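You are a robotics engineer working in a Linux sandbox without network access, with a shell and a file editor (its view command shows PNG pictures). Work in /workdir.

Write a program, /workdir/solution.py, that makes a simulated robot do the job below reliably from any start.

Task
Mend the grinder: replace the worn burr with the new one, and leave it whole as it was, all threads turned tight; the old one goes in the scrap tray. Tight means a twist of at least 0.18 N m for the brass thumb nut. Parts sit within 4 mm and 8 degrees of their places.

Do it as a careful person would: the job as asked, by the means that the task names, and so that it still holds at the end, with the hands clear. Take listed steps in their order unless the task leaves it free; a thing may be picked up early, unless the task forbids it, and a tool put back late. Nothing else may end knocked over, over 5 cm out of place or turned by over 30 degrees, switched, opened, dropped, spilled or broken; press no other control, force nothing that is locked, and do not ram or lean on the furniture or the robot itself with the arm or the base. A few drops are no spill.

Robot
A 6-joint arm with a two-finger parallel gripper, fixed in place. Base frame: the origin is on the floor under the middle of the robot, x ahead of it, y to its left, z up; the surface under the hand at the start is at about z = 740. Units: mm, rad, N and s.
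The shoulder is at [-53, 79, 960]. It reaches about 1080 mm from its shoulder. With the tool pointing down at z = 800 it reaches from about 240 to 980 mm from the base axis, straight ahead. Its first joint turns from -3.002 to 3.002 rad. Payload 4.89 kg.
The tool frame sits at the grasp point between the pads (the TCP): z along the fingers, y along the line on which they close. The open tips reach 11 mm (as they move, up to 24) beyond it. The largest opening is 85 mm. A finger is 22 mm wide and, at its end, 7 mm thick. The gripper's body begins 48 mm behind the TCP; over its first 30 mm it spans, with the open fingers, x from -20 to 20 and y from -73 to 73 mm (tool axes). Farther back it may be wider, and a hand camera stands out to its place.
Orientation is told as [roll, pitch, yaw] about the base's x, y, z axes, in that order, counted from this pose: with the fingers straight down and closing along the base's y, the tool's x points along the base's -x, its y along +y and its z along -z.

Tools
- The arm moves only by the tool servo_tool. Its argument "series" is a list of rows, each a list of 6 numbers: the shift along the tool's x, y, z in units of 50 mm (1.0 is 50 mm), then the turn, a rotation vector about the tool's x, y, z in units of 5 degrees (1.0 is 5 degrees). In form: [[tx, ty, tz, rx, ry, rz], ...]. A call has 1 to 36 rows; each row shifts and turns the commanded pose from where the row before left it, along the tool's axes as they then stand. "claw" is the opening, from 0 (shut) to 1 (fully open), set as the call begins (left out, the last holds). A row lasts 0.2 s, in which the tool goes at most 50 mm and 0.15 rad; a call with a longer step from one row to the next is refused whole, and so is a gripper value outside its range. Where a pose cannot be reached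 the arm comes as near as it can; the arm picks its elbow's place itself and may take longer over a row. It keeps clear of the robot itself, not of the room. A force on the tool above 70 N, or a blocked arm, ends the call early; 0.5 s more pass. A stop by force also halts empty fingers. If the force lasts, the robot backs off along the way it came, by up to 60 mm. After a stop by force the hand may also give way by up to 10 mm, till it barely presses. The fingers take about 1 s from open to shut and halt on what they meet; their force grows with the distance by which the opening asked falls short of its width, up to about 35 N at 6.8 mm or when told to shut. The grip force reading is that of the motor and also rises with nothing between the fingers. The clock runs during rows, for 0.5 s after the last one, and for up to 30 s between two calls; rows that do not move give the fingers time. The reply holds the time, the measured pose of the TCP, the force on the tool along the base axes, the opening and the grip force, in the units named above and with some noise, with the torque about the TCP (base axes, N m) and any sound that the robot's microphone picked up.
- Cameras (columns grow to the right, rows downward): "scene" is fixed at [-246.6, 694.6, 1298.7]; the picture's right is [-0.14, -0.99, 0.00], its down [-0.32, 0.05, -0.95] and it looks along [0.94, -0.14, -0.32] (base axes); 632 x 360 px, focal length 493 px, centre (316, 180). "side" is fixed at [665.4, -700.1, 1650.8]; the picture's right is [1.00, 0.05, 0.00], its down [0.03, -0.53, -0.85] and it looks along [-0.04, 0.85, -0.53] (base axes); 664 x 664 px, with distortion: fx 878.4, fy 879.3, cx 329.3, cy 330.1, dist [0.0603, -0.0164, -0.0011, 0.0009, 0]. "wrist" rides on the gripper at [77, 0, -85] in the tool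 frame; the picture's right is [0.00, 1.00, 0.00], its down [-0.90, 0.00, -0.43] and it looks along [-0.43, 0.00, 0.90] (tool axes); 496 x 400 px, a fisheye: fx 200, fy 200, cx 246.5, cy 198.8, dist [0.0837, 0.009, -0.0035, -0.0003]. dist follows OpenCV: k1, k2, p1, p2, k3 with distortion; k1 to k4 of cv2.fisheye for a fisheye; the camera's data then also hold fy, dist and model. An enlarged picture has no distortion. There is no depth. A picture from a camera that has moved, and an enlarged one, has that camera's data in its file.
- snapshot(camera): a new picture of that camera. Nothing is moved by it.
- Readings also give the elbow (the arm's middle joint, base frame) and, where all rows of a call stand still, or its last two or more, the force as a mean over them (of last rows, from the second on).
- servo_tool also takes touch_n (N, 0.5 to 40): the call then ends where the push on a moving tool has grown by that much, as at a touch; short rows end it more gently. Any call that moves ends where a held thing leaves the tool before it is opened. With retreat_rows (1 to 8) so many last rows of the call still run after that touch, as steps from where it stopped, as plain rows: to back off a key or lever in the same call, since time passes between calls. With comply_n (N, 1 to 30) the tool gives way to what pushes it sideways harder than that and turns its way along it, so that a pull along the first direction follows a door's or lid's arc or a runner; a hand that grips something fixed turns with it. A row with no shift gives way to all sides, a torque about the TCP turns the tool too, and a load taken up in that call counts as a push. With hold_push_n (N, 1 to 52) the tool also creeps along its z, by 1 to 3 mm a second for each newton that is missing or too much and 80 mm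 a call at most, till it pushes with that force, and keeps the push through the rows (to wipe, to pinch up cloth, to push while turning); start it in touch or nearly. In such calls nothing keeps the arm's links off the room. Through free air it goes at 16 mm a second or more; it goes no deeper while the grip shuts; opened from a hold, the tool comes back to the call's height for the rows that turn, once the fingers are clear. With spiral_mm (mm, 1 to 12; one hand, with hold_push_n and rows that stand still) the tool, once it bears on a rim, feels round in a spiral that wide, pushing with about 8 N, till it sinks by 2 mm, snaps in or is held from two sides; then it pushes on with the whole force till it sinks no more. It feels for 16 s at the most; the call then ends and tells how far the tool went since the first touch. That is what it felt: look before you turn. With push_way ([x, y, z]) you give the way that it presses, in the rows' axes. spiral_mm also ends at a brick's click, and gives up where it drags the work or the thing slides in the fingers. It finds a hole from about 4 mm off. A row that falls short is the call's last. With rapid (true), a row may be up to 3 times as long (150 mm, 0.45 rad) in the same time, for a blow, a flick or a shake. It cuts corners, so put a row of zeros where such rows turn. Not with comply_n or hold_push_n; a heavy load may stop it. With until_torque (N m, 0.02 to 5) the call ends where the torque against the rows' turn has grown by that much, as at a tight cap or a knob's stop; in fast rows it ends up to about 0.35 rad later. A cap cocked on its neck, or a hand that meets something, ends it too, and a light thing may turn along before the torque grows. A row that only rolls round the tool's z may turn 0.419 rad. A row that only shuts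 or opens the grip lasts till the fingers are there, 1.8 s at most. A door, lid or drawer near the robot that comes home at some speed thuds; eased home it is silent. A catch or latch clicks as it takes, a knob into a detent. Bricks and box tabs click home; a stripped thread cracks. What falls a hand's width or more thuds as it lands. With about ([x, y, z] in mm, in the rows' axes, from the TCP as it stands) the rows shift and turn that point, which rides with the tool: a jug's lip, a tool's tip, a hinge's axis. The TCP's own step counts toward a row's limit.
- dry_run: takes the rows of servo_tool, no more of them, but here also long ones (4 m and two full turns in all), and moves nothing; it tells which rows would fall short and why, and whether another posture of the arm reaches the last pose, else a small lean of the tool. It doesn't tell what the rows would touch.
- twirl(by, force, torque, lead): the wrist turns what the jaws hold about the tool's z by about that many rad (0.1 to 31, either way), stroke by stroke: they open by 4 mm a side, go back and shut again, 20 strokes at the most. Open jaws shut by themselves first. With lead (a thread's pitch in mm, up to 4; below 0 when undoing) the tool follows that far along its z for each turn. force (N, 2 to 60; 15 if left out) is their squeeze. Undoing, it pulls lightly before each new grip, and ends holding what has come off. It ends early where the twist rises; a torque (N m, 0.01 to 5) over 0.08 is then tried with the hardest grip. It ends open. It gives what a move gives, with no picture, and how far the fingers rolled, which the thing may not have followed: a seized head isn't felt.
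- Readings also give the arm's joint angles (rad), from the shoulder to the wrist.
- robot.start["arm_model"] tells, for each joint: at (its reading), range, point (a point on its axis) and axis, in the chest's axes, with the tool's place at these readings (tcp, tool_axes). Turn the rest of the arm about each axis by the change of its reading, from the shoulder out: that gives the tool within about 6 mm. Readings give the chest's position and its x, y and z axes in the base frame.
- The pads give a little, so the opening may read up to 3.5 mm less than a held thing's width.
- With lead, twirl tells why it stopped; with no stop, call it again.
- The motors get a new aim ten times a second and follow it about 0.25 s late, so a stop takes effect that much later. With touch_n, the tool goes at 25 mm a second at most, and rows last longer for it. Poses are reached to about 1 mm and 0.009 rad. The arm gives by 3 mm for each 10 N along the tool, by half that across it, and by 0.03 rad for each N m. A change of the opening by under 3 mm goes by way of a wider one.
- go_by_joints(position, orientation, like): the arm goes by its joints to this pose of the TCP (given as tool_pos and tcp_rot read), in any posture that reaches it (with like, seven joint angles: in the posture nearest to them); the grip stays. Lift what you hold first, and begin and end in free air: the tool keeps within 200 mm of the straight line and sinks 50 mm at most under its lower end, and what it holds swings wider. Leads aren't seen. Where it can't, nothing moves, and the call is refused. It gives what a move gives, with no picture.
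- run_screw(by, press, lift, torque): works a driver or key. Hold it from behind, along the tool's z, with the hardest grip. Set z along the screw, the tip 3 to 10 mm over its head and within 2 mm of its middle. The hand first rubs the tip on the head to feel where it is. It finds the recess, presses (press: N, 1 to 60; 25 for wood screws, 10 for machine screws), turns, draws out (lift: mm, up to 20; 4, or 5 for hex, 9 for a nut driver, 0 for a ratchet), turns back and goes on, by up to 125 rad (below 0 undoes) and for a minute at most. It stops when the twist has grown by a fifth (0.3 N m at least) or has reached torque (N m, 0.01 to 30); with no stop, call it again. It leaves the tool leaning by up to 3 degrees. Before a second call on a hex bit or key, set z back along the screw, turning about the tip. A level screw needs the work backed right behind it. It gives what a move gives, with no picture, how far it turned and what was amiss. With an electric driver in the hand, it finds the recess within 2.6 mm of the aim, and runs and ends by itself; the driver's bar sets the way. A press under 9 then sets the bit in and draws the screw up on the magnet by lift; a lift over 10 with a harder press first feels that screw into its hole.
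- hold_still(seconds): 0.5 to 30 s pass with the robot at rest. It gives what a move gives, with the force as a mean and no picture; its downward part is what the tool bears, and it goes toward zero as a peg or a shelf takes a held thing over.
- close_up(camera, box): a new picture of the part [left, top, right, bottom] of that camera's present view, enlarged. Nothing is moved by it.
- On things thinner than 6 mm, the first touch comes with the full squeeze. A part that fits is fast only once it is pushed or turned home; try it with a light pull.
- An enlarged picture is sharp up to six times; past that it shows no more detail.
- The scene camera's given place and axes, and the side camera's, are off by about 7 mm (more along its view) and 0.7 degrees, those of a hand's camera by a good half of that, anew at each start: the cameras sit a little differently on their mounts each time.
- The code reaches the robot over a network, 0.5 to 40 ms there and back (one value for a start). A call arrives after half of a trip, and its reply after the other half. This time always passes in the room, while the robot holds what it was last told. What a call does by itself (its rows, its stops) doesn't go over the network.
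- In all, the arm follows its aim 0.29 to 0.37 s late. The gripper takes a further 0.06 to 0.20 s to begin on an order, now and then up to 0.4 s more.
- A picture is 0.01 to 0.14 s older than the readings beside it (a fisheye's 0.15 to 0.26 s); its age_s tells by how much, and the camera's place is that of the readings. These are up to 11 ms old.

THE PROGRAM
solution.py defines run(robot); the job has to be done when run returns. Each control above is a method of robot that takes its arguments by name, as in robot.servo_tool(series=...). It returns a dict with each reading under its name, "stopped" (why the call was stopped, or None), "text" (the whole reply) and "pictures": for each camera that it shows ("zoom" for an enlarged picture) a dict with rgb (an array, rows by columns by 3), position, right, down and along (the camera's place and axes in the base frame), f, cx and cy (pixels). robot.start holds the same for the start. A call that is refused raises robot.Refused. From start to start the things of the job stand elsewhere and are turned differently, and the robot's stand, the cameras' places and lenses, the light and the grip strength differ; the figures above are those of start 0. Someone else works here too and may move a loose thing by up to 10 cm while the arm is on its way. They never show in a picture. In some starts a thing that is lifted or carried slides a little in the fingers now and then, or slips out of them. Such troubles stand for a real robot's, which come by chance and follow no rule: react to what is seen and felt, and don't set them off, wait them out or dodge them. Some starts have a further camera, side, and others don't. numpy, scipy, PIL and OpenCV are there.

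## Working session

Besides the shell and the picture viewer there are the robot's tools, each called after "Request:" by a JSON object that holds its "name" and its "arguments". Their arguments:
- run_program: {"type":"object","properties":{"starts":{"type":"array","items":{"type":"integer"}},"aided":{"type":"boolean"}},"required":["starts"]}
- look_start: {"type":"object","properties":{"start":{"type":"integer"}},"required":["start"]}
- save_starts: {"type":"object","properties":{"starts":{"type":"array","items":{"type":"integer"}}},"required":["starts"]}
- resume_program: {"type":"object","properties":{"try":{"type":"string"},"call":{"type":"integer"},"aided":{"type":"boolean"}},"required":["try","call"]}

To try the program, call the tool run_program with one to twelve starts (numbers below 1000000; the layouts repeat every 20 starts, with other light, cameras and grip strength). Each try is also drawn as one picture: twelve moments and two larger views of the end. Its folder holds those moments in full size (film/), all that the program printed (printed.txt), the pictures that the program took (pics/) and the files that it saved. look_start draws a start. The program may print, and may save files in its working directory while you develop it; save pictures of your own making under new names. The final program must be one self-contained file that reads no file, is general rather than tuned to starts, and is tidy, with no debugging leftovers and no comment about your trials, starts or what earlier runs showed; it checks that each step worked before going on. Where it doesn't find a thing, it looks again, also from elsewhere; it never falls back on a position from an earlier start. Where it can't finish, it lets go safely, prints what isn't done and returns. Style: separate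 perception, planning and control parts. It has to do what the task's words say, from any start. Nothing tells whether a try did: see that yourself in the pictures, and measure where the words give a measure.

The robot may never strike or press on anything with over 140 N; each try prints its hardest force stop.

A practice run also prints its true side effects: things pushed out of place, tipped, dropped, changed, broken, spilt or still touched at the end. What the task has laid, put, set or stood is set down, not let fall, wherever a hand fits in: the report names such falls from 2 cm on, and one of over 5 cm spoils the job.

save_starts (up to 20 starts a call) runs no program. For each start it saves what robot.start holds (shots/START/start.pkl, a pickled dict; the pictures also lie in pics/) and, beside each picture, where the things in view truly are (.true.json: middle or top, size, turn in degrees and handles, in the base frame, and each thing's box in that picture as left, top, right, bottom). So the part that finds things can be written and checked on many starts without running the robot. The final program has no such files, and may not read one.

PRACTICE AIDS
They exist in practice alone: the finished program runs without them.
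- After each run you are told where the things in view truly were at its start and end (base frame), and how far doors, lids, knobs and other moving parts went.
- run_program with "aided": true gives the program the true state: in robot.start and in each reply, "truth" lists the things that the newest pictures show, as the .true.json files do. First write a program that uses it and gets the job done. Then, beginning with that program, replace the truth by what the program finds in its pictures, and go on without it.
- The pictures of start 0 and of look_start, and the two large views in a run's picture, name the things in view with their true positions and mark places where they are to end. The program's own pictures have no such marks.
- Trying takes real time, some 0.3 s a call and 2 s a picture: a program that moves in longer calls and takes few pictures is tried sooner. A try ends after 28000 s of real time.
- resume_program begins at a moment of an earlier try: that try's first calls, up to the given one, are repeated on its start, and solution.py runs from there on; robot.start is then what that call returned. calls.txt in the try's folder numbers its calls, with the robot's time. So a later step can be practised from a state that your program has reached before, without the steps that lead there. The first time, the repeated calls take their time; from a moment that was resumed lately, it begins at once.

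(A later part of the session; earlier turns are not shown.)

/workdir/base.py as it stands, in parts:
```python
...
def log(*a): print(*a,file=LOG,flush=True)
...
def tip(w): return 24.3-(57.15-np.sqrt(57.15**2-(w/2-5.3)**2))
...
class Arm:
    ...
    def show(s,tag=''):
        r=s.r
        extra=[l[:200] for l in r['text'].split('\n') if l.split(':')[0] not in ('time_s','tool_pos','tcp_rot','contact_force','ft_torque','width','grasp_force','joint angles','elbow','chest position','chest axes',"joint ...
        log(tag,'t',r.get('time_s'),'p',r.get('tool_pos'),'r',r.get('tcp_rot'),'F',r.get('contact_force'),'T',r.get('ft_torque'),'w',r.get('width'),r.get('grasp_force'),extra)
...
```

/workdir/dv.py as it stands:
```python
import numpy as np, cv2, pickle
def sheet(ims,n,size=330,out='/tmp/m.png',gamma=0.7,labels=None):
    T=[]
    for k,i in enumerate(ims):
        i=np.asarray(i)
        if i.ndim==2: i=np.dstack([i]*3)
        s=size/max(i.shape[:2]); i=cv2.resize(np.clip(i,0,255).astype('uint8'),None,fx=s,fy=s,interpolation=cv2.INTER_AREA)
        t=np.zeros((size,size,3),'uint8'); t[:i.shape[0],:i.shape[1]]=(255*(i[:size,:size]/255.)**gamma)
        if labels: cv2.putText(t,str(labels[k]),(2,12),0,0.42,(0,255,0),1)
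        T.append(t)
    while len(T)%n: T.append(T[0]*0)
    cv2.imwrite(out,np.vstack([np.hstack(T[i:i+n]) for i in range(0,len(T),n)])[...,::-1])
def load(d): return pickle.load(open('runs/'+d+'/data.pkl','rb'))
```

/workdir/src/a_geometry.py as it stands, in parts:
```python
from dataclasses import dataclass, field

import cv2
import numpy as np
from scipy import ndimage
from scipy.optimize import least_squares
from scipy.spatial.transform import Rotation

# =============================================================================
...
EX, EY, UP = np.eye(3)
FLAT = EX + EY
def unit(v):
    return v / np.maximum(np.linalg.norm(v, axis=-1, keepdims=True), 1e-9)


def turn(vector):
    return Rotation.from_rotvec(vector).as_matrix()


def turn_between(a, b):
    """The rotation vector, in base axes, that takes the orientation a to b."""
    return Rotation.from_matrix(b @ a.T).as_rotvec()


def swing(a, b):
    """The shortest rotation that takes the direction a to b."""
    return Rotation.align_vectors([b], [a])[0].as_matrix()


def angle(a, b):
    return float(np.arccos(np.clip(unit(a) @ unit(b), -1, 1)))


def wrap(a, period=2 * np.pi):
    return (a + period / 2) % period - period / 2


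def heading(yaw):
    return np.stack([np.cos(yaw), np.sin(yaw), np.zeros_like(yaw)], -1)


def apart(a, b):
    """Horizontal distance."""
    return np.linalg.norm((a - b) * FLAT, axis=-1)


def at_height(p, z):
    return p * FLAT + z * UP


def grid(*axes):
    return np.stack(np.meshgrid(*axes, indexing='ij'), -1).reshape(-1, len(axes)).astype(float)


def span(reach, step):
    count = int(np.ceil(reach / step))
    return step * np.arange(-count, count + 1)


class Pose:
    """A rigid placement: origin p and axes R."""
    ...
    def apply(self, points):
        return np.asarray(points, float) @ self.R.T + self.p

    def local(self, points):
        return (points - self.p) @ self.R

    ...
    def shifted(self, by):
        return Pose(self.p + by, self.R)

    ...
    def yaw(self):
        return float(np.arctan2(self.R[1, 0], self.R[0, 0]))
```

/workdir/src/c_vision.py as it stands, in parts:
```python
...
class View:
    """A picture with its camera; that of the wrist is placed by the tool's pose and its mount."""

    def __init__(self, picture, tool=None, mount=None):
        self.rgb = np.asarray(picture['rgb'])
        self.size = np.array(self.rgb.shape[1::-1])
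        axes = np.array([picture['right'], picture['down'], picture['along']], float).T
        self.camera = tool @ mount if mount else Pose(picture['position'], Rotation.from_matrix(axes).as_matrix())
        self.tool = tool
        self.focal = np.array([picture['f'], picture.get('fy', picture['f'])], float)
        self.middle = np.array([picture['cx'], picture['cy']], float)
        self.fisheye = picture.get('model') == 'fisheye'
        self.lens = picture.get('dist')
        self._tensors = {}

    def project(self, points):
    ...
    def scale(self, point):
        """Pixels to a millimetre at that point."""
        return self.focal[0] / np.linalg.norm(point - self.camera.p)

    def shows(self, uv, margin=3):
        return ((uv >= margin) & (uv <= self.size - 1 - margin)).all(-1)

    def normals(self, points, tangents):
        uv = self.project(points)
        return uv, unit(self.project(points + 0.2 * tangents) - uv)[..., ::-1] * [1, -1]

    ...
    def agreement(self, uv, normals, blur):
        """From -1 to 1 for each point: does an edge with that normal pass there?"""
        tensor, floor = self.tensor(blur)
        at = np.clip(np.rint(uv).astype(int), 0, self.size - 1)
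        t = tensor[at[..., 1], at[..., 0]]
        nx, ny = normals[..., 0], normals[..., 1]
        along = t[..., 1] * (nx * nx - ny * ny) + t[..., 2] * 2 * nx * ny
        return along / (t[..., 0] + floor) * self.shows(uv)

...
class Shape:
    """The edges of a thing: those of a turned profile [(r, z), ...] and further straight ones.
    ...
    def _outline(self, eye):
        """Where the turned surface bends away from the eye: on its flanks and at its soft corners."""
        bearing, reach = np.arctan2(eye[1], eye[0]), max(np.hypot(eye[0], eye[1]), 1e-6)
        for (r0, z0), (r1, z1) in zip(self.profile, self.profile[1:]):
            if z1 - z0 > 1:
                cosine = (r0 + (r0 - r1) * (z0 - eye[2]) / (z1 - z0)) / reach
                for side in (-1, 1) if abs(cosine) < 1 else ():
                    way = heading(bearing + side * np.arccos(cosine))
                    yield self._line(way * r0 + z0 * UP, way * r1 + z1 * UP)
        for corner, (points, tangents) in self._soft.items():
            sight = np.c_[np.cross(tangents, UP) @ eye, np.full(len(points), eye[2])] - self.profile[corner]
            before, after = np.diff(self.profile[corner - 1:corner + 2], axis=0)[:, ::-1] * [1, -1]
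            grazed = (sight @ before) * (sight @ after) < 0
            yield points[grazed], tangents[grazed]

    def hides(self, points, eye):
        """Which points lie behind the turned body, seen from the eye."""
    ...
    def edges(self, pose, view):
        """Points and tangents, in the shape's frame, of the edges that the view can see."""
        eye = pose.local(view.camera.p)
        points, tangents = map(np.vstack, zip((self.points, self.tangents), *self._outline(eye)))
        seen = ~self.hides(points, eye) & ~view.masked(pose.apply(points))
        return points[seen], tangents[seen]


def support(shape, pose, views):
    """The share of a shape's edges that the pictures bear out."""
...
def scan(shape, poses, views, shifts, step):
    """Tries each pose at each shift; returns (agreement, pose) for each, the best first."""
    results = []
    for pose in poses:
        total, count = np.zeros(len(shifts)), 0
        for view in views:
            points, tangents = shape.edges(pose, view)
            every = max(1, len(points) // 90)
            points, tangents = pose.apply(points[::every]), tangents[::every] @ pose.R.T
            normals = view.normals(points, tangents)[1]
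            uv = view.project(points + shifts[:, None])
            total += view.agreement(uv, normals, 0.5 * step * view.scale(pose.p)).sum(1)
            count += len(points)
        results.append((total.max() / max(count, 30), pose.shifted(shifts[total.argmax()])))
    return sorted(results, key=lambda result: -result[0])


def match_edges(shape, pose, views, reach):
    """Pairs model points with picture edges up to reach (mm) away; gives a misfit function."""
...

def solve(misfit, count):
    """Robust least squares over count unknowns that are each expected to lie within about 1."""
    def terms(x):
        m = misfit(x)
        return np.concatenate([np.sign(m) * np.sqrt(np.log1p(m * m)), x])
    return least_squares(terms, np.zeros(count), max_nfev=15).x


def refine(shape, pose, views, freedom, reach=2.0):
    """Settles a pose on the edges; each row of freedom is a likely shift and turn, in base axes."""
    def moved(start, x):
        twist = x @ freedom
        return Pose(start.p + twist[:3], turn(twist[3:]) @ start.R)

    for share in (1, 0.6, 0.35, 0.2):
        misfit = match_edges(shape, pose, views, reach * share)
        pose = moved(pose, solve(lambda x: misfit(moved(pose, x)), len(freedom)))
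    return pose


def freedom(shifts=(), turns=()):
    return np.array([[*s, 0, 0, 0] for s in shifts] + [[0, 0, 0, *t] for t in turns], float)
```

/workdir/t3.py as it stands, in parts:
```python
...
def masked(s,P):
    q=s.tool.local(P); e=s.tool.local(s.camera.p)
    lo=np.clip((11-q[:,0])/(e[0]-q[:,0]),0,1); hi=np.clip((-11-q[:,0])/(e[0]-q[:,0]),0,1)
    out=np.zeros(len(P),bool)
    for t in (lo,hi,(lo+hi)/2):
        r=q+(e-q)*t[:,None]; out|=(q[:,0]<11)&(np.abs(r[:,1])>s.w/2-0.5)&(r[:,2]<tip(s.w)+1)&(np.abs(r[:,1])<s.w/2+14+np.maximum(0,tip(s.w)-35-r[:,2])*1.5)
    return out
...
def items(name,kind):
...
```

```bash
cd /workdir/src && python3 - <<'E'
s=open('a_geometry.py').read()
s=s.replace('''from dataclasses import dataclass, field

import cv2
import numpy as np
from scipy import ndimage
from scipy.optimize import least_squares
from scipy.spatial.transform import Rotation
''','''"""Replaces the worn burr of a coffee grinder.

The grinder is taken apart from the top, its parts are parked on the table, the worn burr goes in
the scrap tray, and all is put back over the new burr. Each step is a loop of looking, deciding
and acting, which ends only when a look shows the part where it belongs.
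"""

from dataclasses import dataclass

import cv2
import numpy as np
from scipy import ndimage
from scipy.optimize import least_squares
from scipy.spatial.transform import Rotation


class Setback(Exception):
    """A step went wrong; the job looks round again and retries."""

''')
s=s.replace("return Rotation.from_rotvec(vector).as_matrix()","return cv2.Rodrigues(np.array(vector, float))[0]")
s=s.replace("return Rotation.from_matrix(b @ a.T).as_rotvec()","return Rotation.from_matrix(b @ a.T).as_rotvec()")
s=s.replace('''    return Rotation.align_vectors([b], [a])[0].as_matrix()
''','''    return turn(unit(np.cross(a, b)) * angle(a, b))
''')
s=s.replace('''def grid(''','''def bearing(v):
    return float(np.arctan2(v[1], v[0]))


def grid(''')
s=s.replace("return float(np.arctan2(self.R[1, 0], self.R[0, 0]))","return bearing(self.R[:, 0])")
s+='''class Block:
    """A box between two corners in the frame of a pose."""

    def __init__(self, pose, low, high):
        self.pose = pose
        self.low, self.high = np.minimum(low, high).astype(float), np.maximum(low, high).astype(float)

    def distance(self, points):
        q = self.pose.local(points)
        out = np.maximum(self.low - q, q - self.high)
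        return np.linalg.norm(np.maximum(out, 0), axis=-1) + np.minimum(out.max(-1), 0)

    def points(self, spacing=1e9):
        return self.pose.apply(grid(*[np.linspace(a, b, 2 + int((b - a) / spacing))
                                      for a, b in zip(self.low, self.high)]))

    def crossed(self, points, eye):
        """Whether the box lies between each point and the eye."""
        q = self.pose.local(points)
        way = self.pose.local(eye) - q + 1e-9
        a, b = (self.low - q) / way, (self.high - q) / way
        return np.minimum(a, b).max(-1).clip(0) < np.maximum(a, b).min(-1).clip(None, 1)


class Ring:
    """A hollow or solid cylinder round the z axis of a pose."""

    def __init__(self, pose, inner, outer, bottom, top):
        self.pose, self.inner, self.outer, self.bottom, self.top = pose, inner, outer, bottom, top

    def distance(self, points):
        q = self.pose.local(points)
        r = np.hypot(q[..., 0], q[..., 1])
        radial = np.maximum(r - self.outer, self.inner - r) if self.inner else r - self.outer
        axial = np.maximum(self.bottom - q[..., 2], q[..., 2] - self.top)
        return np.hypot(radial.clip(0), axial.clip(0)) + np.maximum(radial, axial).clip(None, 0)

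    def points(self):
        rim = self.outer * heading(np.linspace(0, 2 * np.pi, 24, endpoint=False))
        return self.pose.apply(np.vstack([rim + self.bottom * UP, rim + self.top * UP]))


'''
open('a_geometry.py','w').write(s)
s=open('c_vision.py').read()
s=s.replace("def __init__(self, picture, tool=None, mount=None):","def __init__(self, picture, tool=None, mount=None, screens=()):")
s=s.replace('''        self.camera = tool @ mount if mount else Pose(picture['position'], Rotation.from_matrix(axes).as_matrix())
        self.tool = tool
''','''        self.camera = tool @ mount if mount else Pose(picture['position'], axes)
        self.tool, self.screens = tool, screens
''')
s=s.replace('''    def normals(self''','''    def masked(self, points):
        """Which points the hand hides."""
        hidden = np.zeros(len(points), bool)
        for block in self.screens:
            hidden |= block.crossed(points, self.camera.p)
        return hidden

    def sample(self, image, uv):
        at = np.clip(np.rint(uv), 0, self.size - 1).astype(int)
        return image[at[..., 1], at[..., 0]]

    def normals(self''')
s=s.replace('''        at = np.clip(np.rint(uv).astype(int), 0, self.size - 1)
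        t = tensor[at[..., 1], at[..., 0]]
''','''        t = self.sample(tensor, uv)
''')
s=s.replace("bearing, reach = np.arctan2(eye[1], eye[0]), max(np.hypot(eye[0], eye[1]), 1e-6)","reach = max(np.hypot(eye[0], eye[1]), 1e-6)").replace("heading(bearing + side","heading(bearing(eye) + side")
s=s.replace('''            normals = view.normals(points, tangents)[1]
            uv = view.project(points + shifts[:, None])
''','''            uv, normals = view.normals(points + shifts[:, None], tangents)
''')
old=s[s.index('def solve(misfit'):s.index('def refine(')]
s=s.replace(old,'''def solve(misfit, start):
    """Robust least squares over unknowns that are each expected to lie within about 1."""
    def terms(x):
        m = misfit(x)
        return np.concatenate([np.sign(m) * np.sqrt(np.log1p(m * m)), x])
    return least_squares(terms, start, max_nfev=15).x


''').replace("solve(lambda x: misfit(moved(pose, x)), len(freedom))","solve(lambda x: misfit(moved(pose, x)), np.zeros(len(freedom)))")
open('c_vision.py','w').write(s)
E
cat > d_models.py <<'E'
# =============================================================================
# What the things look like. Each has its origin under its middle, and z up.
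# =============================================================================

TABLE_HEIGHT = 740.0
THREAD_PITCH = 1.25
TIGHT_TORQUE = 0.18


def rectangle(x0, x1, y0, y1, z):
    return [(x0, y0, z), (x1, y0, z), (x1, y1, z), (x0, y1, z), (x0, y0, z)]


@dataclass(eq=False)
class Part:
    name: str
    shape: Shape
    seat: float             # its foot over the table, when fitted
    entry: float            # how far above the seat it first meets the grinder
    tips: float             # the fingertips over its foot, when gripped from above
    width: float            # between the pads, when gripped
    opening: float          # of the fingers, to pass it
    offset: float = 0.0     # of the grip from its axis
    period: float = 0.0     # the turn after which it sits the same; 0 if any turn will do
    keyed: bool = False     # whether its turn can be seen
    rests: tuple = (0,)     # the tilts, in degrees, at which it can lie still
    waist: float = None     # the height of a band by which it can be gripped in any attitude
    warm: bool = None       # brown or brass (True) or steel (False), where that tells it apart

    @property
    def radius(self):
        return self.shape.profile[:, 0].max()

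    @property
    def height(self):
        return self.shape.profile[:, 1].max()

    def middle(self, pose):
        return pose.apply(UP * self.height / 2)

    def extent(self, pose):
        """The heights of its lowest and its highest point."""
        r, z = self.shape.profile.T
        along, across = pose.p[2] + z * np.cos(pose.tilt), r * np.sin(pose.tilt)
        return (along - across).min(), (along + across).max()

    def resting(self, R, spot):
        """Its pose when turned by R, with its middle over the spot and its lowest point on that level."""
        pose = Pose(spot - R @ UP * self.height / 2, R)
        return pose.shifted(UP * (spot[2] - self.extent(pose)[0]))

    def points(self, pose):
        ways = heading(np.linspace(0, 2 * np.pi, 16, endpoint=False))
        return pose.apply(np.vstack([r * ways + z * UP for r, z in self.shape.profile]))

    def solids(self, pose):
        outside = zip(self.shape.profile, self.shape.profile[1:])
        return [Ring(pose, 0, max(r0, r1), z0, z1) for (r0, z0), (r1, z1) in outside if z1 > z0]


BURR_SHAPE = Shape([(4.5, 0), (18, 0), (18, 6), (16.4, 14), (12, 24), (4.5, 24), (4.5, 0)],
                   rims=[0, 1, 4, 5], soft=[2, 3], spacing=1.2)
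BURR = dict(shape=BURR_SHAPE, seat=115, entry=46, tips=2.5, width=35, opening=47,
            rests=(0, 114, 180), waist=6)
WORN_BURR = Part('worn burr', warm=True, **BURR)
NEW_BURR = Part('new burr', warm=False, **BURR)
AUGER = Part(
    'auger',
    Shape([(4.4, 0), (11, 0), (11, 12), (4.4, 12), (4.4, 0)], rims=[0, 1, 2, 3],
          lobes={0: 0.25, 1: 0.6, 2: 0.6, 3: 0.25}, spacing=1.0),
    seat=139, entry=22, tips=2, width=21.4, opening=38, period=np.pi / 3, keyed=True,
    rests=(0, 90), waist=6, warm=False)
NUT = Part(
    'thumb nut',
    Shape([(4.5, 0), (8, 0), (8, 3), (13.9, 3.2), (13.9, 14.7), (4.6, 15), (4.5, 0)],
          rims=[0, 1, 3, 4, 5], spacing=1.2),
    seat=151, entry=10, tips=4, width=27, opening=42, rests=(0, 90, 180), waist=9, warm=True)
CARRIER = Part(
    'ring carrier',
    Shape([(16.5, 0), (36, 0), (36, 7), (45, 7), (45, 12), (28, 12), (28, 23), (22, 23), (22, 33.5),
           (20.5, 35), (16.5, 35), (16.5, 0)], rims=[4, 5, 6, 10], soft=[1, 3, 8, 9],
          lines=[rectangle(35, 50, -5, 5, 13), rectangle(-50, -35, -5, 5, 13)], spacing=2.0),
    seat=117, entry=49, tips=25, width=44, opening=62, period=np.pi, keyed=True, rests=(0, 136, 180))
HOPPER = Part(
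    'hopper',
    Shape([(22.3, 0), (26, 0), (26, 15), (50, 60), (50, 85), (47, 85), (47, 61), (20.7, 12.5),
           (22.3, 12), (22.3, 0)], rims=[0, 4, 5, 7], soft=[1, 3]),
    seat=140, entry=26, tips=67, width=4, opening=26, offset=48.2, period=2 * np.pi, rests=(0, 68, 180))
LID = Part(
    'lid',
    Shape([(0, 0), (46, 0), (46, 7), (50.8, 7.7), (50.8, 9.9), (11, 11.5), (11.5, 26.5), (10, 28), (0, 28)],
          rims=[5], soft=[1, 3, 4, 6, 7]),
    seat=218, entry=7, tips=13, width=23, opening=45, period=2 * np.pi, rests=(0, 156))

COVERS = [LID, HOPPER, CARRIER, NUT, AUGER]

# The grinder's origin is under its shaft; its slots lie along x and its front looks along -y.
BODY_TOP = rectangle(-54, 54, -54, 54, 106)
GRINDER_BODY = Shape(lines=[BODY_TOP, [(-56.5, -60, 8), (-56.5, -116, 8), (56.5, -116, 8), (56.5, -60, 8)]])
GRINDER_TOP = Shape(
    [(0, 106), (46.8, 106), (46.8, 123), (38, 123), (38, 112), (20.8, 112), (20.8, 115), (4, 115), (4, 160),
     (3.1, 161), (0, 161)], rims=[2, 3, 6, 9], spacing=2.0,
    lines=[BODY_TOP] + [[(38 * a, 7.4 * b, 123), (46 * a, 8.6 * b, 123)] for a in (-1, 1) for b in (-1, 1)])
TRAY = Shape(lines=[[(-55, 49.5 * side, 27), (55, 49.5 * side, 27)] for side in (-1, 1)]
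             + [[(64.5 * side, -40, 27), (64.5 * side, 40, 27)] for side in (-1, 1)])
TRAY_FLOOR = 4.0
CARD = Shape(lines=[[(-210, -96, 1), (210, -96, 1), (210, 56, 266), (-210, 56, 266), (-210, -96, 1)]], spacing=8.0)


def grinder_solids(pose):
    return [Block(pose, (-55, -55, 0), (55, 55, 108)), Block(pose, (-57, -116, 0), (57, 57, 10)),
            Block(pose, (-16, -90, 30), (16, -55, 85)), Ring(pose, 38, 47, 108, 123),
            Ring(pose, 0, 21, 108, 115), Ring(pose, 0, 4, 115, 161)]


def tray_solids(pose):
    return [Block(pose, (-65, -50, 0), (65, 50, TRAY_FLOOR))] \
        + [Block(pose, (-65, 46 * side, 0), (65, 50 * side, 28)) for side in (-1, 1)] \
        + [Block(pose, (61 * side, -50, 0), (65 * side, 50, 28)) for side in (-1, 1)]


def card_solids(pose):
    return [Block(pose @ Pose((0, -96, 0), turn(EX * np.arctan2(266, 152))), (-210, 0, -165), (210, 308, 0))]


FULL_OPENING = 85.0
TOOL_DOWN = np.diag([-1.0, 1.0, -1.0])
CAMERA_BLOCK = (38, -20, -130), (100, 20, -82)


def tip_reach(width):
    """How far the fingertips stand beyond the TCP."""
    return np.sqrt(57.15 ** 2 - (width / 2 - 5.3) ** 2) - 32.85


def hand_blocks(tool, width):
    """The four pieces of the two fingertips, then the rest of the hand but for its camera."""
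    y, z = width / 2, tip_reach(width)
    finger = [((-11, y, z - 7), (11, y + 7, z)), ((-11, y, z - 41), (11, y + 13, z - 7)),
              ((-14, y, z - 55), (14, y + 32, z - 41)), ((-20, 0, -100), (20, min(75, y + 55), min(z - 55, -40)))]
    return [Block(tool, np.multiply(low, (1, side, 1)), np.multiply(high, (1, side, 1)))
            for low, high in finger for side in (-1, 1)] \
        + [Block(tool, (-36, -36, -280), (36, 36, -100)), Block(tool, (-54, -17, -125), (-31, 17, -83))]


class Scene:
    """What is believed of the table and the things on it."""

    def __init__(self):
        self.level = TABLE_HEIGHT
        self.table = self.grinder = self.tray = self.card = None
        self.poses = {}
        self.turns = {}

    def seat(self, part):
        return self.grinder @ Pose.level(UP * part.seat, self.turns.get(part, 0.0))

    def solids(self, but=None):
        fixed = [(self.grinder, grinder_solids), (self.tray, tray_solids), (self.card, card_solids)]
        loose = [(pose, part.solids) for part, pose in self.poses.items() if part is not but]
        return [solid for pose, build in fixed + loose if pose for solid in build(pose)]

    def on_axis(self, part, pose):
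        return apart(part.middle(pose), self.grinder.p) < 8 and pose.p[2] > self.level + 100

    def seated(self, part, pose):
        seat = self.seat(part)
        twisted = part.keyed and abs(wrap(pose.yaw - seat.yaw, part.period)) > np.radians(6)
        return (apart(pose.p, seat.p) < 2.5 and abs(pose.p[2] - seat.p[2]) < 2
                and pose.tilt < np.radians(4) and not twisted)

    def in_tray(self, point):
        return self.tray is not None and (np.abs(self.tray.local(point))[:2] < (58, 43)).all()

    def floor(self, point):
        """The height of what a small thing at this point would rest on."""
        q = self.grinder.local(point)
        if np.abs(q[:2]).max() < 55:
            return self.level + (114 if np.hypot(q[0], q[1]) < 38 else 108)
        if abs(q[0]) < 57 and -116 < q[1] < 0:
            return self.level + 10
        return self.level + TRAY_FLOOR * self.in_tray(point)


E
cat > e_detect.py <<'E'
# =============================================================================
# Perception: finding the things
# =============================================================================

ON_LEVEL = freedom([3 * EX, 3 * EY])
SLIDING = freedom([3 * EX, 3 * EY], [0.05 * UP])


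def square(reach, step):
    return grid(span(reach, step), span(reach, step), [0])


def ground_points(view, pixels, z):
    """Where the rays through these pixels meet the level z, and whether they do so nearby."""
    xy = (np.asarray(pixels, float) - view.middle) / view.focal
    if view.fisheye:
        a = np.linspace(0, 1.5, 60)
        bent = a * np.polyval([*view.lens[::-1], 1], a * a)
        xy = unit(xy) * np.tan(np.interp(np.linalg.norm(xy, axis=1), bent, a))[:, None]
    rays = unit(np.c_[xy, np.ones(len(xy))]) @ view.camera.R.T
    lengths = (z - view.camera.p[2]) / np.minimum(rays[:, 2], -1e-3)
    return view.camera.p + rays * lengths[:, None], lengths < 2000


def spot_red_body(views, level):
    """Rough places of red things of about the grinder's size, the likeliest first."""
    places = []
    for view in views:
        red, green, blue = cv2.GaussianBlur(view.rgb, (0, 0), 1).astype(float).transpose(2, 0, 1)
        mask = (red > 1.8 * green) & (red > 1.8 * blue) & (green < 1.45 * blue + 4) & (red > 40)
        mask = cv2.morphologyEx(mask.astype(np.uint8), cv2.MORPH_CLOSE, np.ones((7, 7), np.uint8))
        _, _, stats, centres = cv2.connectedComponentsWithStats(mask)
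        points, near = ground_points(view, centres, level + 60)
        for point, area in zip(points[1:][near[1:]], stats[1:, cv2.CC_STAT_AREA][near[1:]]):
            size = area / view.scale(point) ** 2
            if 2000 < size < 30000 and 250 < apart(point, 0) < 1100:
                places.append((size, at_height(point, level)))
    return [place for _, place in sorted(places, key=lambda entry: -entry[0])]


def find_fixture(shape, views, around, shifts, step, yaws):
    """The pose and support of a thing that stands level, at one of these shifts and turns."""
    best = None
    for _, pose in scan(shape, [Pose.level(around, yaw) for yaw in yaws], views, shifts, step)[:3]:
        pose = refine(shape, pose, views, SLIDING * 3, 1.5 * step)
        found = support(shape, pose, views), pose
        best = found if best is None or found[0] > best[0] else best
    return best


def calibrate(views, lid, mount):
    """The wrist camera's true mount and the lid's pose, from views of the lid from all sides."""
    misfits = []
    for view in views:
        pose = scan(LID.shape, [lid], [view], square(16, 2), 2)[0][1]
        pose = refine(LID.shape, pose, [view], freedom(4 * np.eye(3)), 4.0)
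        misfits.append(match_edges(LID.shape, pose, [view], 0.6))

    def place(x):
        trial = mount @ Pose(3 * x[:3], turn(0.006 * x[3:6]))
        for view in views:
            view.camera = view.tool @ trial
        return trial, lid.shifted(x[6:] * [20, 20, 1])

    def misfit(x, softness):
        pose = place(x)[1]
        return np.concatenate([each(pose) for each in misfits]) / softness

    x = np.zeros(9)
    for softness in (30, 8, 2):
        x = solve(lambda trial: misfit(trial, softness), x)
    for reach in (1.0, 0.5):
        misfits = [match_edges(LID.shape, place(x)[1], views, reach)]
        x = solve(lambda trial: misfit(trial, 1), x)
    return place(x)


class TableMap:
    """Where the table shows bare, on a grid round the grinder."""

    STEP = 5.0

    def __init__(self, views, middle):
        self.origin = middle - 800 * FLAT
        cells = np.arange(0, 1600, self.STEP)
        self.points = (self.origin + grid(cells, cells, [0])).reshape(len(cells), len(cells), 3)
        near = apart(self.points, middle) < 250
        self.bare = np.zeros(near.shape, bool)
        colours = []
        for view in views:
            uv = view.project(self.points)
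            calm = (view.tensor(1.0)[0][..., 0] < 0.02 ** 2) & (view.rgb.max(2) > 60)
            patches = view.sample(ndimage.label(ndimage.binary_opening(calm))[0], uv) * view.shows(uv)
            seen = patches == np.bincount(patches[near & (patches > 0)], minlength=2).argmax()
            self.bare |= seen & (patches > 0)
            colours.append(view.sample(view.rgb, uv[seen & near]))
        self.warmth = warmth(np.vstack(colours))
        whole = np.zeros(near.shape, np.uint8)
        cv2.fillConvexPoly(whole, cv2.convexHull(np.argwhere(self.bare)[:, ::-1].astype(np.int32)), 1)
        self._to_edge = ndimage.distance_transform_edt(whole) * self.STEP
        self._to_clutter = ndimage.distance_transform_edt(self.bare) * self.STEP

    def _look_up(self, image, points):
        at = np.clip(np.rint((points - self.origin)[..., :2] / self.STEP), 0, len(image) - 1).astype(int)
        return image[at[..., 0], at[..., 1]]

    def to_edge(self, points):
        return self._look_up(self._to_edge, points)

    def to_clutter(self, points):
        return self._look_up(self._to_clutter, points)

    def cells(self, every):
        points = self.points[::every, ::every].reshape(-1, 3)
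        return points[self.to_edge(points) > 0]


def warmth(colours):
    """How much redder than blue these colours are."""
    colours = colours.astype(float) + 5
    return float(np.median(np.log(colours[:, 0] / colours[:, 2])))


def find_tray_and_card(views, scene):
    """The poses of the tray and of the card; None for one that doesn't show."""
    found = []
    for shape, every, yaws, least in ((TRAY, 1, np.arange(0, 180, 10), 0.5), (CARD, 3, np.arange(0, 360, 5), 0.35)):
        cells = scene.table.cells(every)
        cells = cells[(apart(cells, scene.grinder.p) > 110) & (scene.table.to_clutter(cells) < 25)
                      & (scene.table.to_edge(cells) > 40)]
        quality, pose = find_fixture(shape, views, scene.grinder.p, (cells - scene.grinder.p) * FLAT,
                                     every * TableMap.STEP, np.radians(yaws))
        found.append(pose if quality > least else None)
    return found


def cover(view, solids, margin):
    """The pixels on which these solids show."""
    mask = np.zeros(view.size[::-1], np.uint8)
    for solid in solids:
        points = solid.points(20) if isinstance(solid, Block) else solid.points()
        points = points[view.camera.local(points)[:, 2] > 20]
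        if len(points) > 2:
            outline = np.clip(view.project(points), -8000, 8000).astype(np.int32)
            cv2.fillConvexPoly(mask, cv2.convexHull(outline), 1)
    return ndimage.distance_transform_edt(mask == 0) < margin if mask.any() else mask > 0


def strange_spots(view, scene, part):
    """Places on the table where the view shows something that no known thing accounts for."""
    tensor, floor = view.tensor(1.0)
    busy = tensor[..., 0] > max(3 * floor, 0.009 ** 2)
    busy &= ~cover(view, [*scene.solids(but=part), *view.screens], 7)
    pixels = np.argwhere(busy)[:, ::-1]
    points, near = ground_points(view, pixels, scene.level + min(part.height, 30) / 2)
    busy[busy] = near & (scene.table.to_edge(points) > 25)
    labels, count = ndimage.label(ndimage.binary_closing(busy, iterations=3))
    spots = []
    for label in range(1, count + 1):
        points = ground_points(view, np.argwhere(labels == label)[:, ::-1], scene.level + part.height / 2)[0]
        if len(points) > 25 and np.ptp(points, axis=0).max() > 0.7 * part.radius:
            spots.append(at_height((points.min(0) + points.max(0)) / 2, scene.level))
    return spots


def attitudes(part):
    """The orientations in which a part can lie still, closely enough spaced for a scan."""
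    for tilt in np.radians(part.rests):
        level = np.isclose(np.sin(tilt), 0)
        spins = np.arange(0, part.period, np.pi / 12) if part.keyed and level else [np.pi / 6 * part.keyed]
        for way in [0.0] if level else np.radians(np.arange(0, 360, 15)):
            for spin in spins:
                yield turn(UP * way) @ turn(EX * tilt) @ turn(UP * spin)


def part_freedom(part, pose, loose):
    """A part on a level floor can only slide and turn; a loose one can also rise and tip."""
    if loose:
        across = [0.05 * pose.R[:, 0], 0.05 * pose.R[:, 1]]
        return freedom(3 * np.eye(3), across + [0.1 * pose.axis] * part.keyed)
    lying = np.sin(pose.tilt) > 0.2
    return freedom([3 * EX, 3 * EY], [0.1 * UP] * bool(part.keyed or lying))


def right_colour(part, pose, views, scene):
    if part.warm is None:
        return True
    patch = pose.apply(UP * part.height * 0.7 + square(0.5 * part.radius, 1.0))
    colours = np.vstack([view.sample(view.rgb, view.project(patch)) for view in views])
    return (warmth(colours) - scene.table.warmth > 0.22) == part.warm


def find_part(part, guesses, views, scene, reach, loose=False, tries=4):
    """The pose and support of a part that lies within reach of one of the guessed poses."""
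    step = 1.0 if part.radius < 30 and reach < 16 else 2.0
    rises = span(4, 2) if loose else [0]
    best = 0.0, None
    for _, pose in scan(part.shape, guesses, views, grid(span(reach, step), span(reach, step), rises), step)[:tries]:
        pose = refine(part.shape, pose, views, part_freedom(part, pose, loose), 1.5 * step)
        quality = support(part.shape, pose, views)
        if quality > best[0] and right_colour(part, pose, views, scene):
            best = quality, pose
    return best


def find_in_hand(part, pose, view):
    """The pose and support of a held part, which may have slid or tipped between the pads."""
    x, y, z = view.tool.R.T
    slides = grid(span(5, 1), [0], np.arange(-4.0, 13)) @ view.tool.R.T
    spins = span(0.15, 0.05) if part.keyed else [0]
    pose = scan(part.shape, [pose @ Pose.level((0, 0, 0), a) for a in spins], [view], slides, 1.0)[0][1]
    spin = [0.05 * pose.axis] * part.keyed
    straight = refine(part.shape, pose, [view], freedom([2 * x, y, 2 * z], spin), 1.5)
    tipped = refine(part.shape, straight, [view], freedom([2 * x, y, 2 * z], spin + [0.1 * x, 0.1 * y]), 3.0)
    plain, better = support(part.shape, straight, [view]), support(part.shape, tipped, [view])
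    if angle(tipped.axis, straight.axis) > np.radians(2) and better > plain + 0.05:
        return better, tipped
    return plain, straight


E
cd /workdir && cat > pt.py <<'E'
import pickle,sys,time,glob
for f in sorted(glob.glob('/workdir/src/[a-y]_*.py')): exec(compile(open(f).read(),f,'exec'))
from dv import *
np.set_printoptions(precision=2,suppress=True,linewidth=200)
def draw(view,shape,pose,col=(0,255,0),im=None):
    im=view.rgb.copy() if im is None else im
    p,t=shape.edges(pose,view)
    for u in view.project(pose.apply(p)):
        if np.abs(u).max()<5000: cv2.circle(im,tuple(np.rint(u*16).astype(int)),16,col,-1,cv2.LINE_AA,4)
    return im
def tr(d,n): return [t for t in d['truth'] if t['name']==n][0]
a_=np.radians(25.5); NOM=Pose((76.8,0,-84.4),np.array([[0,1,0],[-np.cos(a_),0,-np.sin(a_)],[-np.sin(a_),0,np.cos(a_)]]).T)
def mk(d,mount=NOM):
    T=Pose(d['p'],d['R']); return View(d['pic'],T,mount,hand_blocks(T,d['w']))
E
cat > t6.py <<'E'
from pt import *
import json
for s in range(20):
    st=pickle.load(open('shots/%d/start.pkl'%s,'rb'))
    G=np.array([t for f in glob.glob('shots/%d/pics/*.true.json'%s) for t in (lambda j:j if isinstance(j,list) else j['things'])(json.load(open(f))) if t['name']=='grinder lid'][0]['centre'])
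    print(s,{c:[int(apart(p,G)) for p in spot_red_body([View(pic)],740)] for c,pic in st['pictures'].items()},end='; ')
print()
for name in ['013_start%d'%s for s in (1,2,4,9,15,16)]+['016_start5']:
    D=load(name); t=tr(D[0],'grinder lid'); G=np.array(t['centre'][:2]+[740.]); t0=time.time()
    O=[mk(d) for d in D if d['tag']=='overview']
    c=spot_red_body(O[:1],740)[0]
    q,g=find_fixture(GRINDER_BODY,O,c,square(70,5),5,np.radians(np.arange(0,360,7.5))); t1=time.time()
    V=[mk(d) for d in D if d['tag']=='lid calib']
    mount,lid=calibrate(V,g@Pose(UP*218),NOM); t2=time.time()
    O=[mk(d,mount) for d in D if d['tag']=='overview']
    S=Scene(); S.grinder=Pose.level(at_height(lid.p,740),g.yaw); S.table=TableMap(O,S.grinder.p)
    tray,card=find_tray_and_card(O,S); t3=time.time()
    print(name,'red',(c-G)[:2],'body %.2f'%q,(g.p-G)[:2],round(np.degrees(g.yaw)-t['yaw'],1),'lid',lid.p-G,'%.2f'%support(LID.shape,lid,V),'tray',tray and ((tray.p-tr(D[0],'scrap tray')['top'])[:2],round(support(TRAY,tray,O),2)),'card',card and (S.grinder.local(card.p)[:2],round(np.degrees(wrap(card.yaw-g.yaw))),round(support(CARD,card,O),2)),np.diff([t0,t1,t2,t3]))
    ims=globals().get('ims',[])
    im=O[-1].rgb.copy()
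    for sh,p in((TRAY,tray),(CARD,card),(GRINDER_BODY,g)):
        if p: draw(O[-1],sh,p,im=im)
    ims+=[im,S.table.bare*150+(S.table._to_edge>0)*80]
sheet(ims,6,size=310)
E
python3 t6.py
```

```text
0 {'scene': [20], 'wrist': [17], 'side': [6]}; 1 {'scene': [15], 'wrist': [27], 'side': [33]}; 2 {'scene': [15], 'wrist': [32], 'side': [25]}; 3 {'scene': [39], 'wrist': [40], 'side': [25]}; 4 {'scene': [15], 'wrist': [13], 'side': [30]}; 5 {'scene': [40], 'wrist': [32], 'side': [27]}; 6 {'scene': [35], 'wrist': [28], 'side': [29]}; 7 {'scene': [10], 'wrist': [17], 'side': [22]}; 8 {'scene': [12], 'wrist': [14], 'side': [20]}; 9 {'scene': [43], 'wrist': [11], 'side': [26]}; 10 {'scene': [63], 'wrist': [38], 'side': [24]}; 11 {'scene': [39], 'wrist': [24], 'side': [20]}; 12 {'scene': [9], 'wrist': [24], 'side': [31]}; 13 {'scene': [47], 'wrist': [31], 'side': [35]}; 14 {'scene': [23], 'wrist': [23], 'side': [33]}; 15 {'scene': [24], 'wrist': [856, 14, 695], 'side': [32]}; 16 {'scene': [50], 'wrist': [24], 'side': [13]}; 17 {'scene': [24], 'wrist': [5], 'side': [25]}; 18 {'scene': [35], 'wrist': [25], 'side': [37]}; 19 {'scene': [17], 'wrist': [21], 'side': [23]}; 
013_start1 red [-30.19 -24.61] body 0.72 [-6.98  0.53] -0.1 lid [  0.19  -0.33 217.76] 0.84 tray (array([-4.48, -2.53]), np.float64(0.71)) card None [ 5.06  1.56 24.56]
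013_start2 red [-35.25  -4.83] body 0.70 [ 0.73 -4.81] 0.2 lid [ -0.09  -0.02 218.01] 0.91 tray (array([-0.63,  2.22]), np.float64(0.93)) card None [ 4.38  1.05 23.86]
013_start4 red [-24.12 -17.74] body 0.67 [-1.41  2.62] 0.4 lid [  0.07  -0.26 218.46] 0.90 tray (array([-3.88,  0.08]), np.float64(0.94)) card (array([-381.47,  224.41]), -2, np.float64(0.84)) [ 4.4   1.19 15.9 ]
013_start9 red [-20.43 -18.85] body 0.70 [-0.77  1.7 ] 0.1 lid [ -0.17   0.32 218.35] 0.91 tray (array([-2.63, -0.45]), np.float64(0.95)) card (array([-355.31,  222.02]), -2, np.float64(0.74)) [ 4.58  1.61 20.14]
013_start15 red [-20.38 -17.23] body 0.73 [3.01 4.38] 0.7 lid [ -0.17   0.52 218.97] 0.91 tray (array([-0.14,  2.89]), np.float64(0.84)) card (array([-437.53,  190.76]), 134, np.float64(0.38)) [ 3.85  1.25 18.25]
013_start16 red [-27.83 -24.62] body 0.69 [-1.82 -0.19] -0.0 lid [  0.36  -0.45 218.94] 0.81 tray (array([-2.26, -2.4 ]), np.float64(0.96)) card (array([-292.18,  233.48]), 6, np.float64(0.68)) [ 4.98  1.6  26.66]Traceback (most recent call last):
  File "/workdir/t6.py", line 11, in <module>
    c=spot_red_body(O[:1],740)[0]
      ~~~~~~~~~~~~~~~~~~~~~~~~^^^
IndexError: list index out of range
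```

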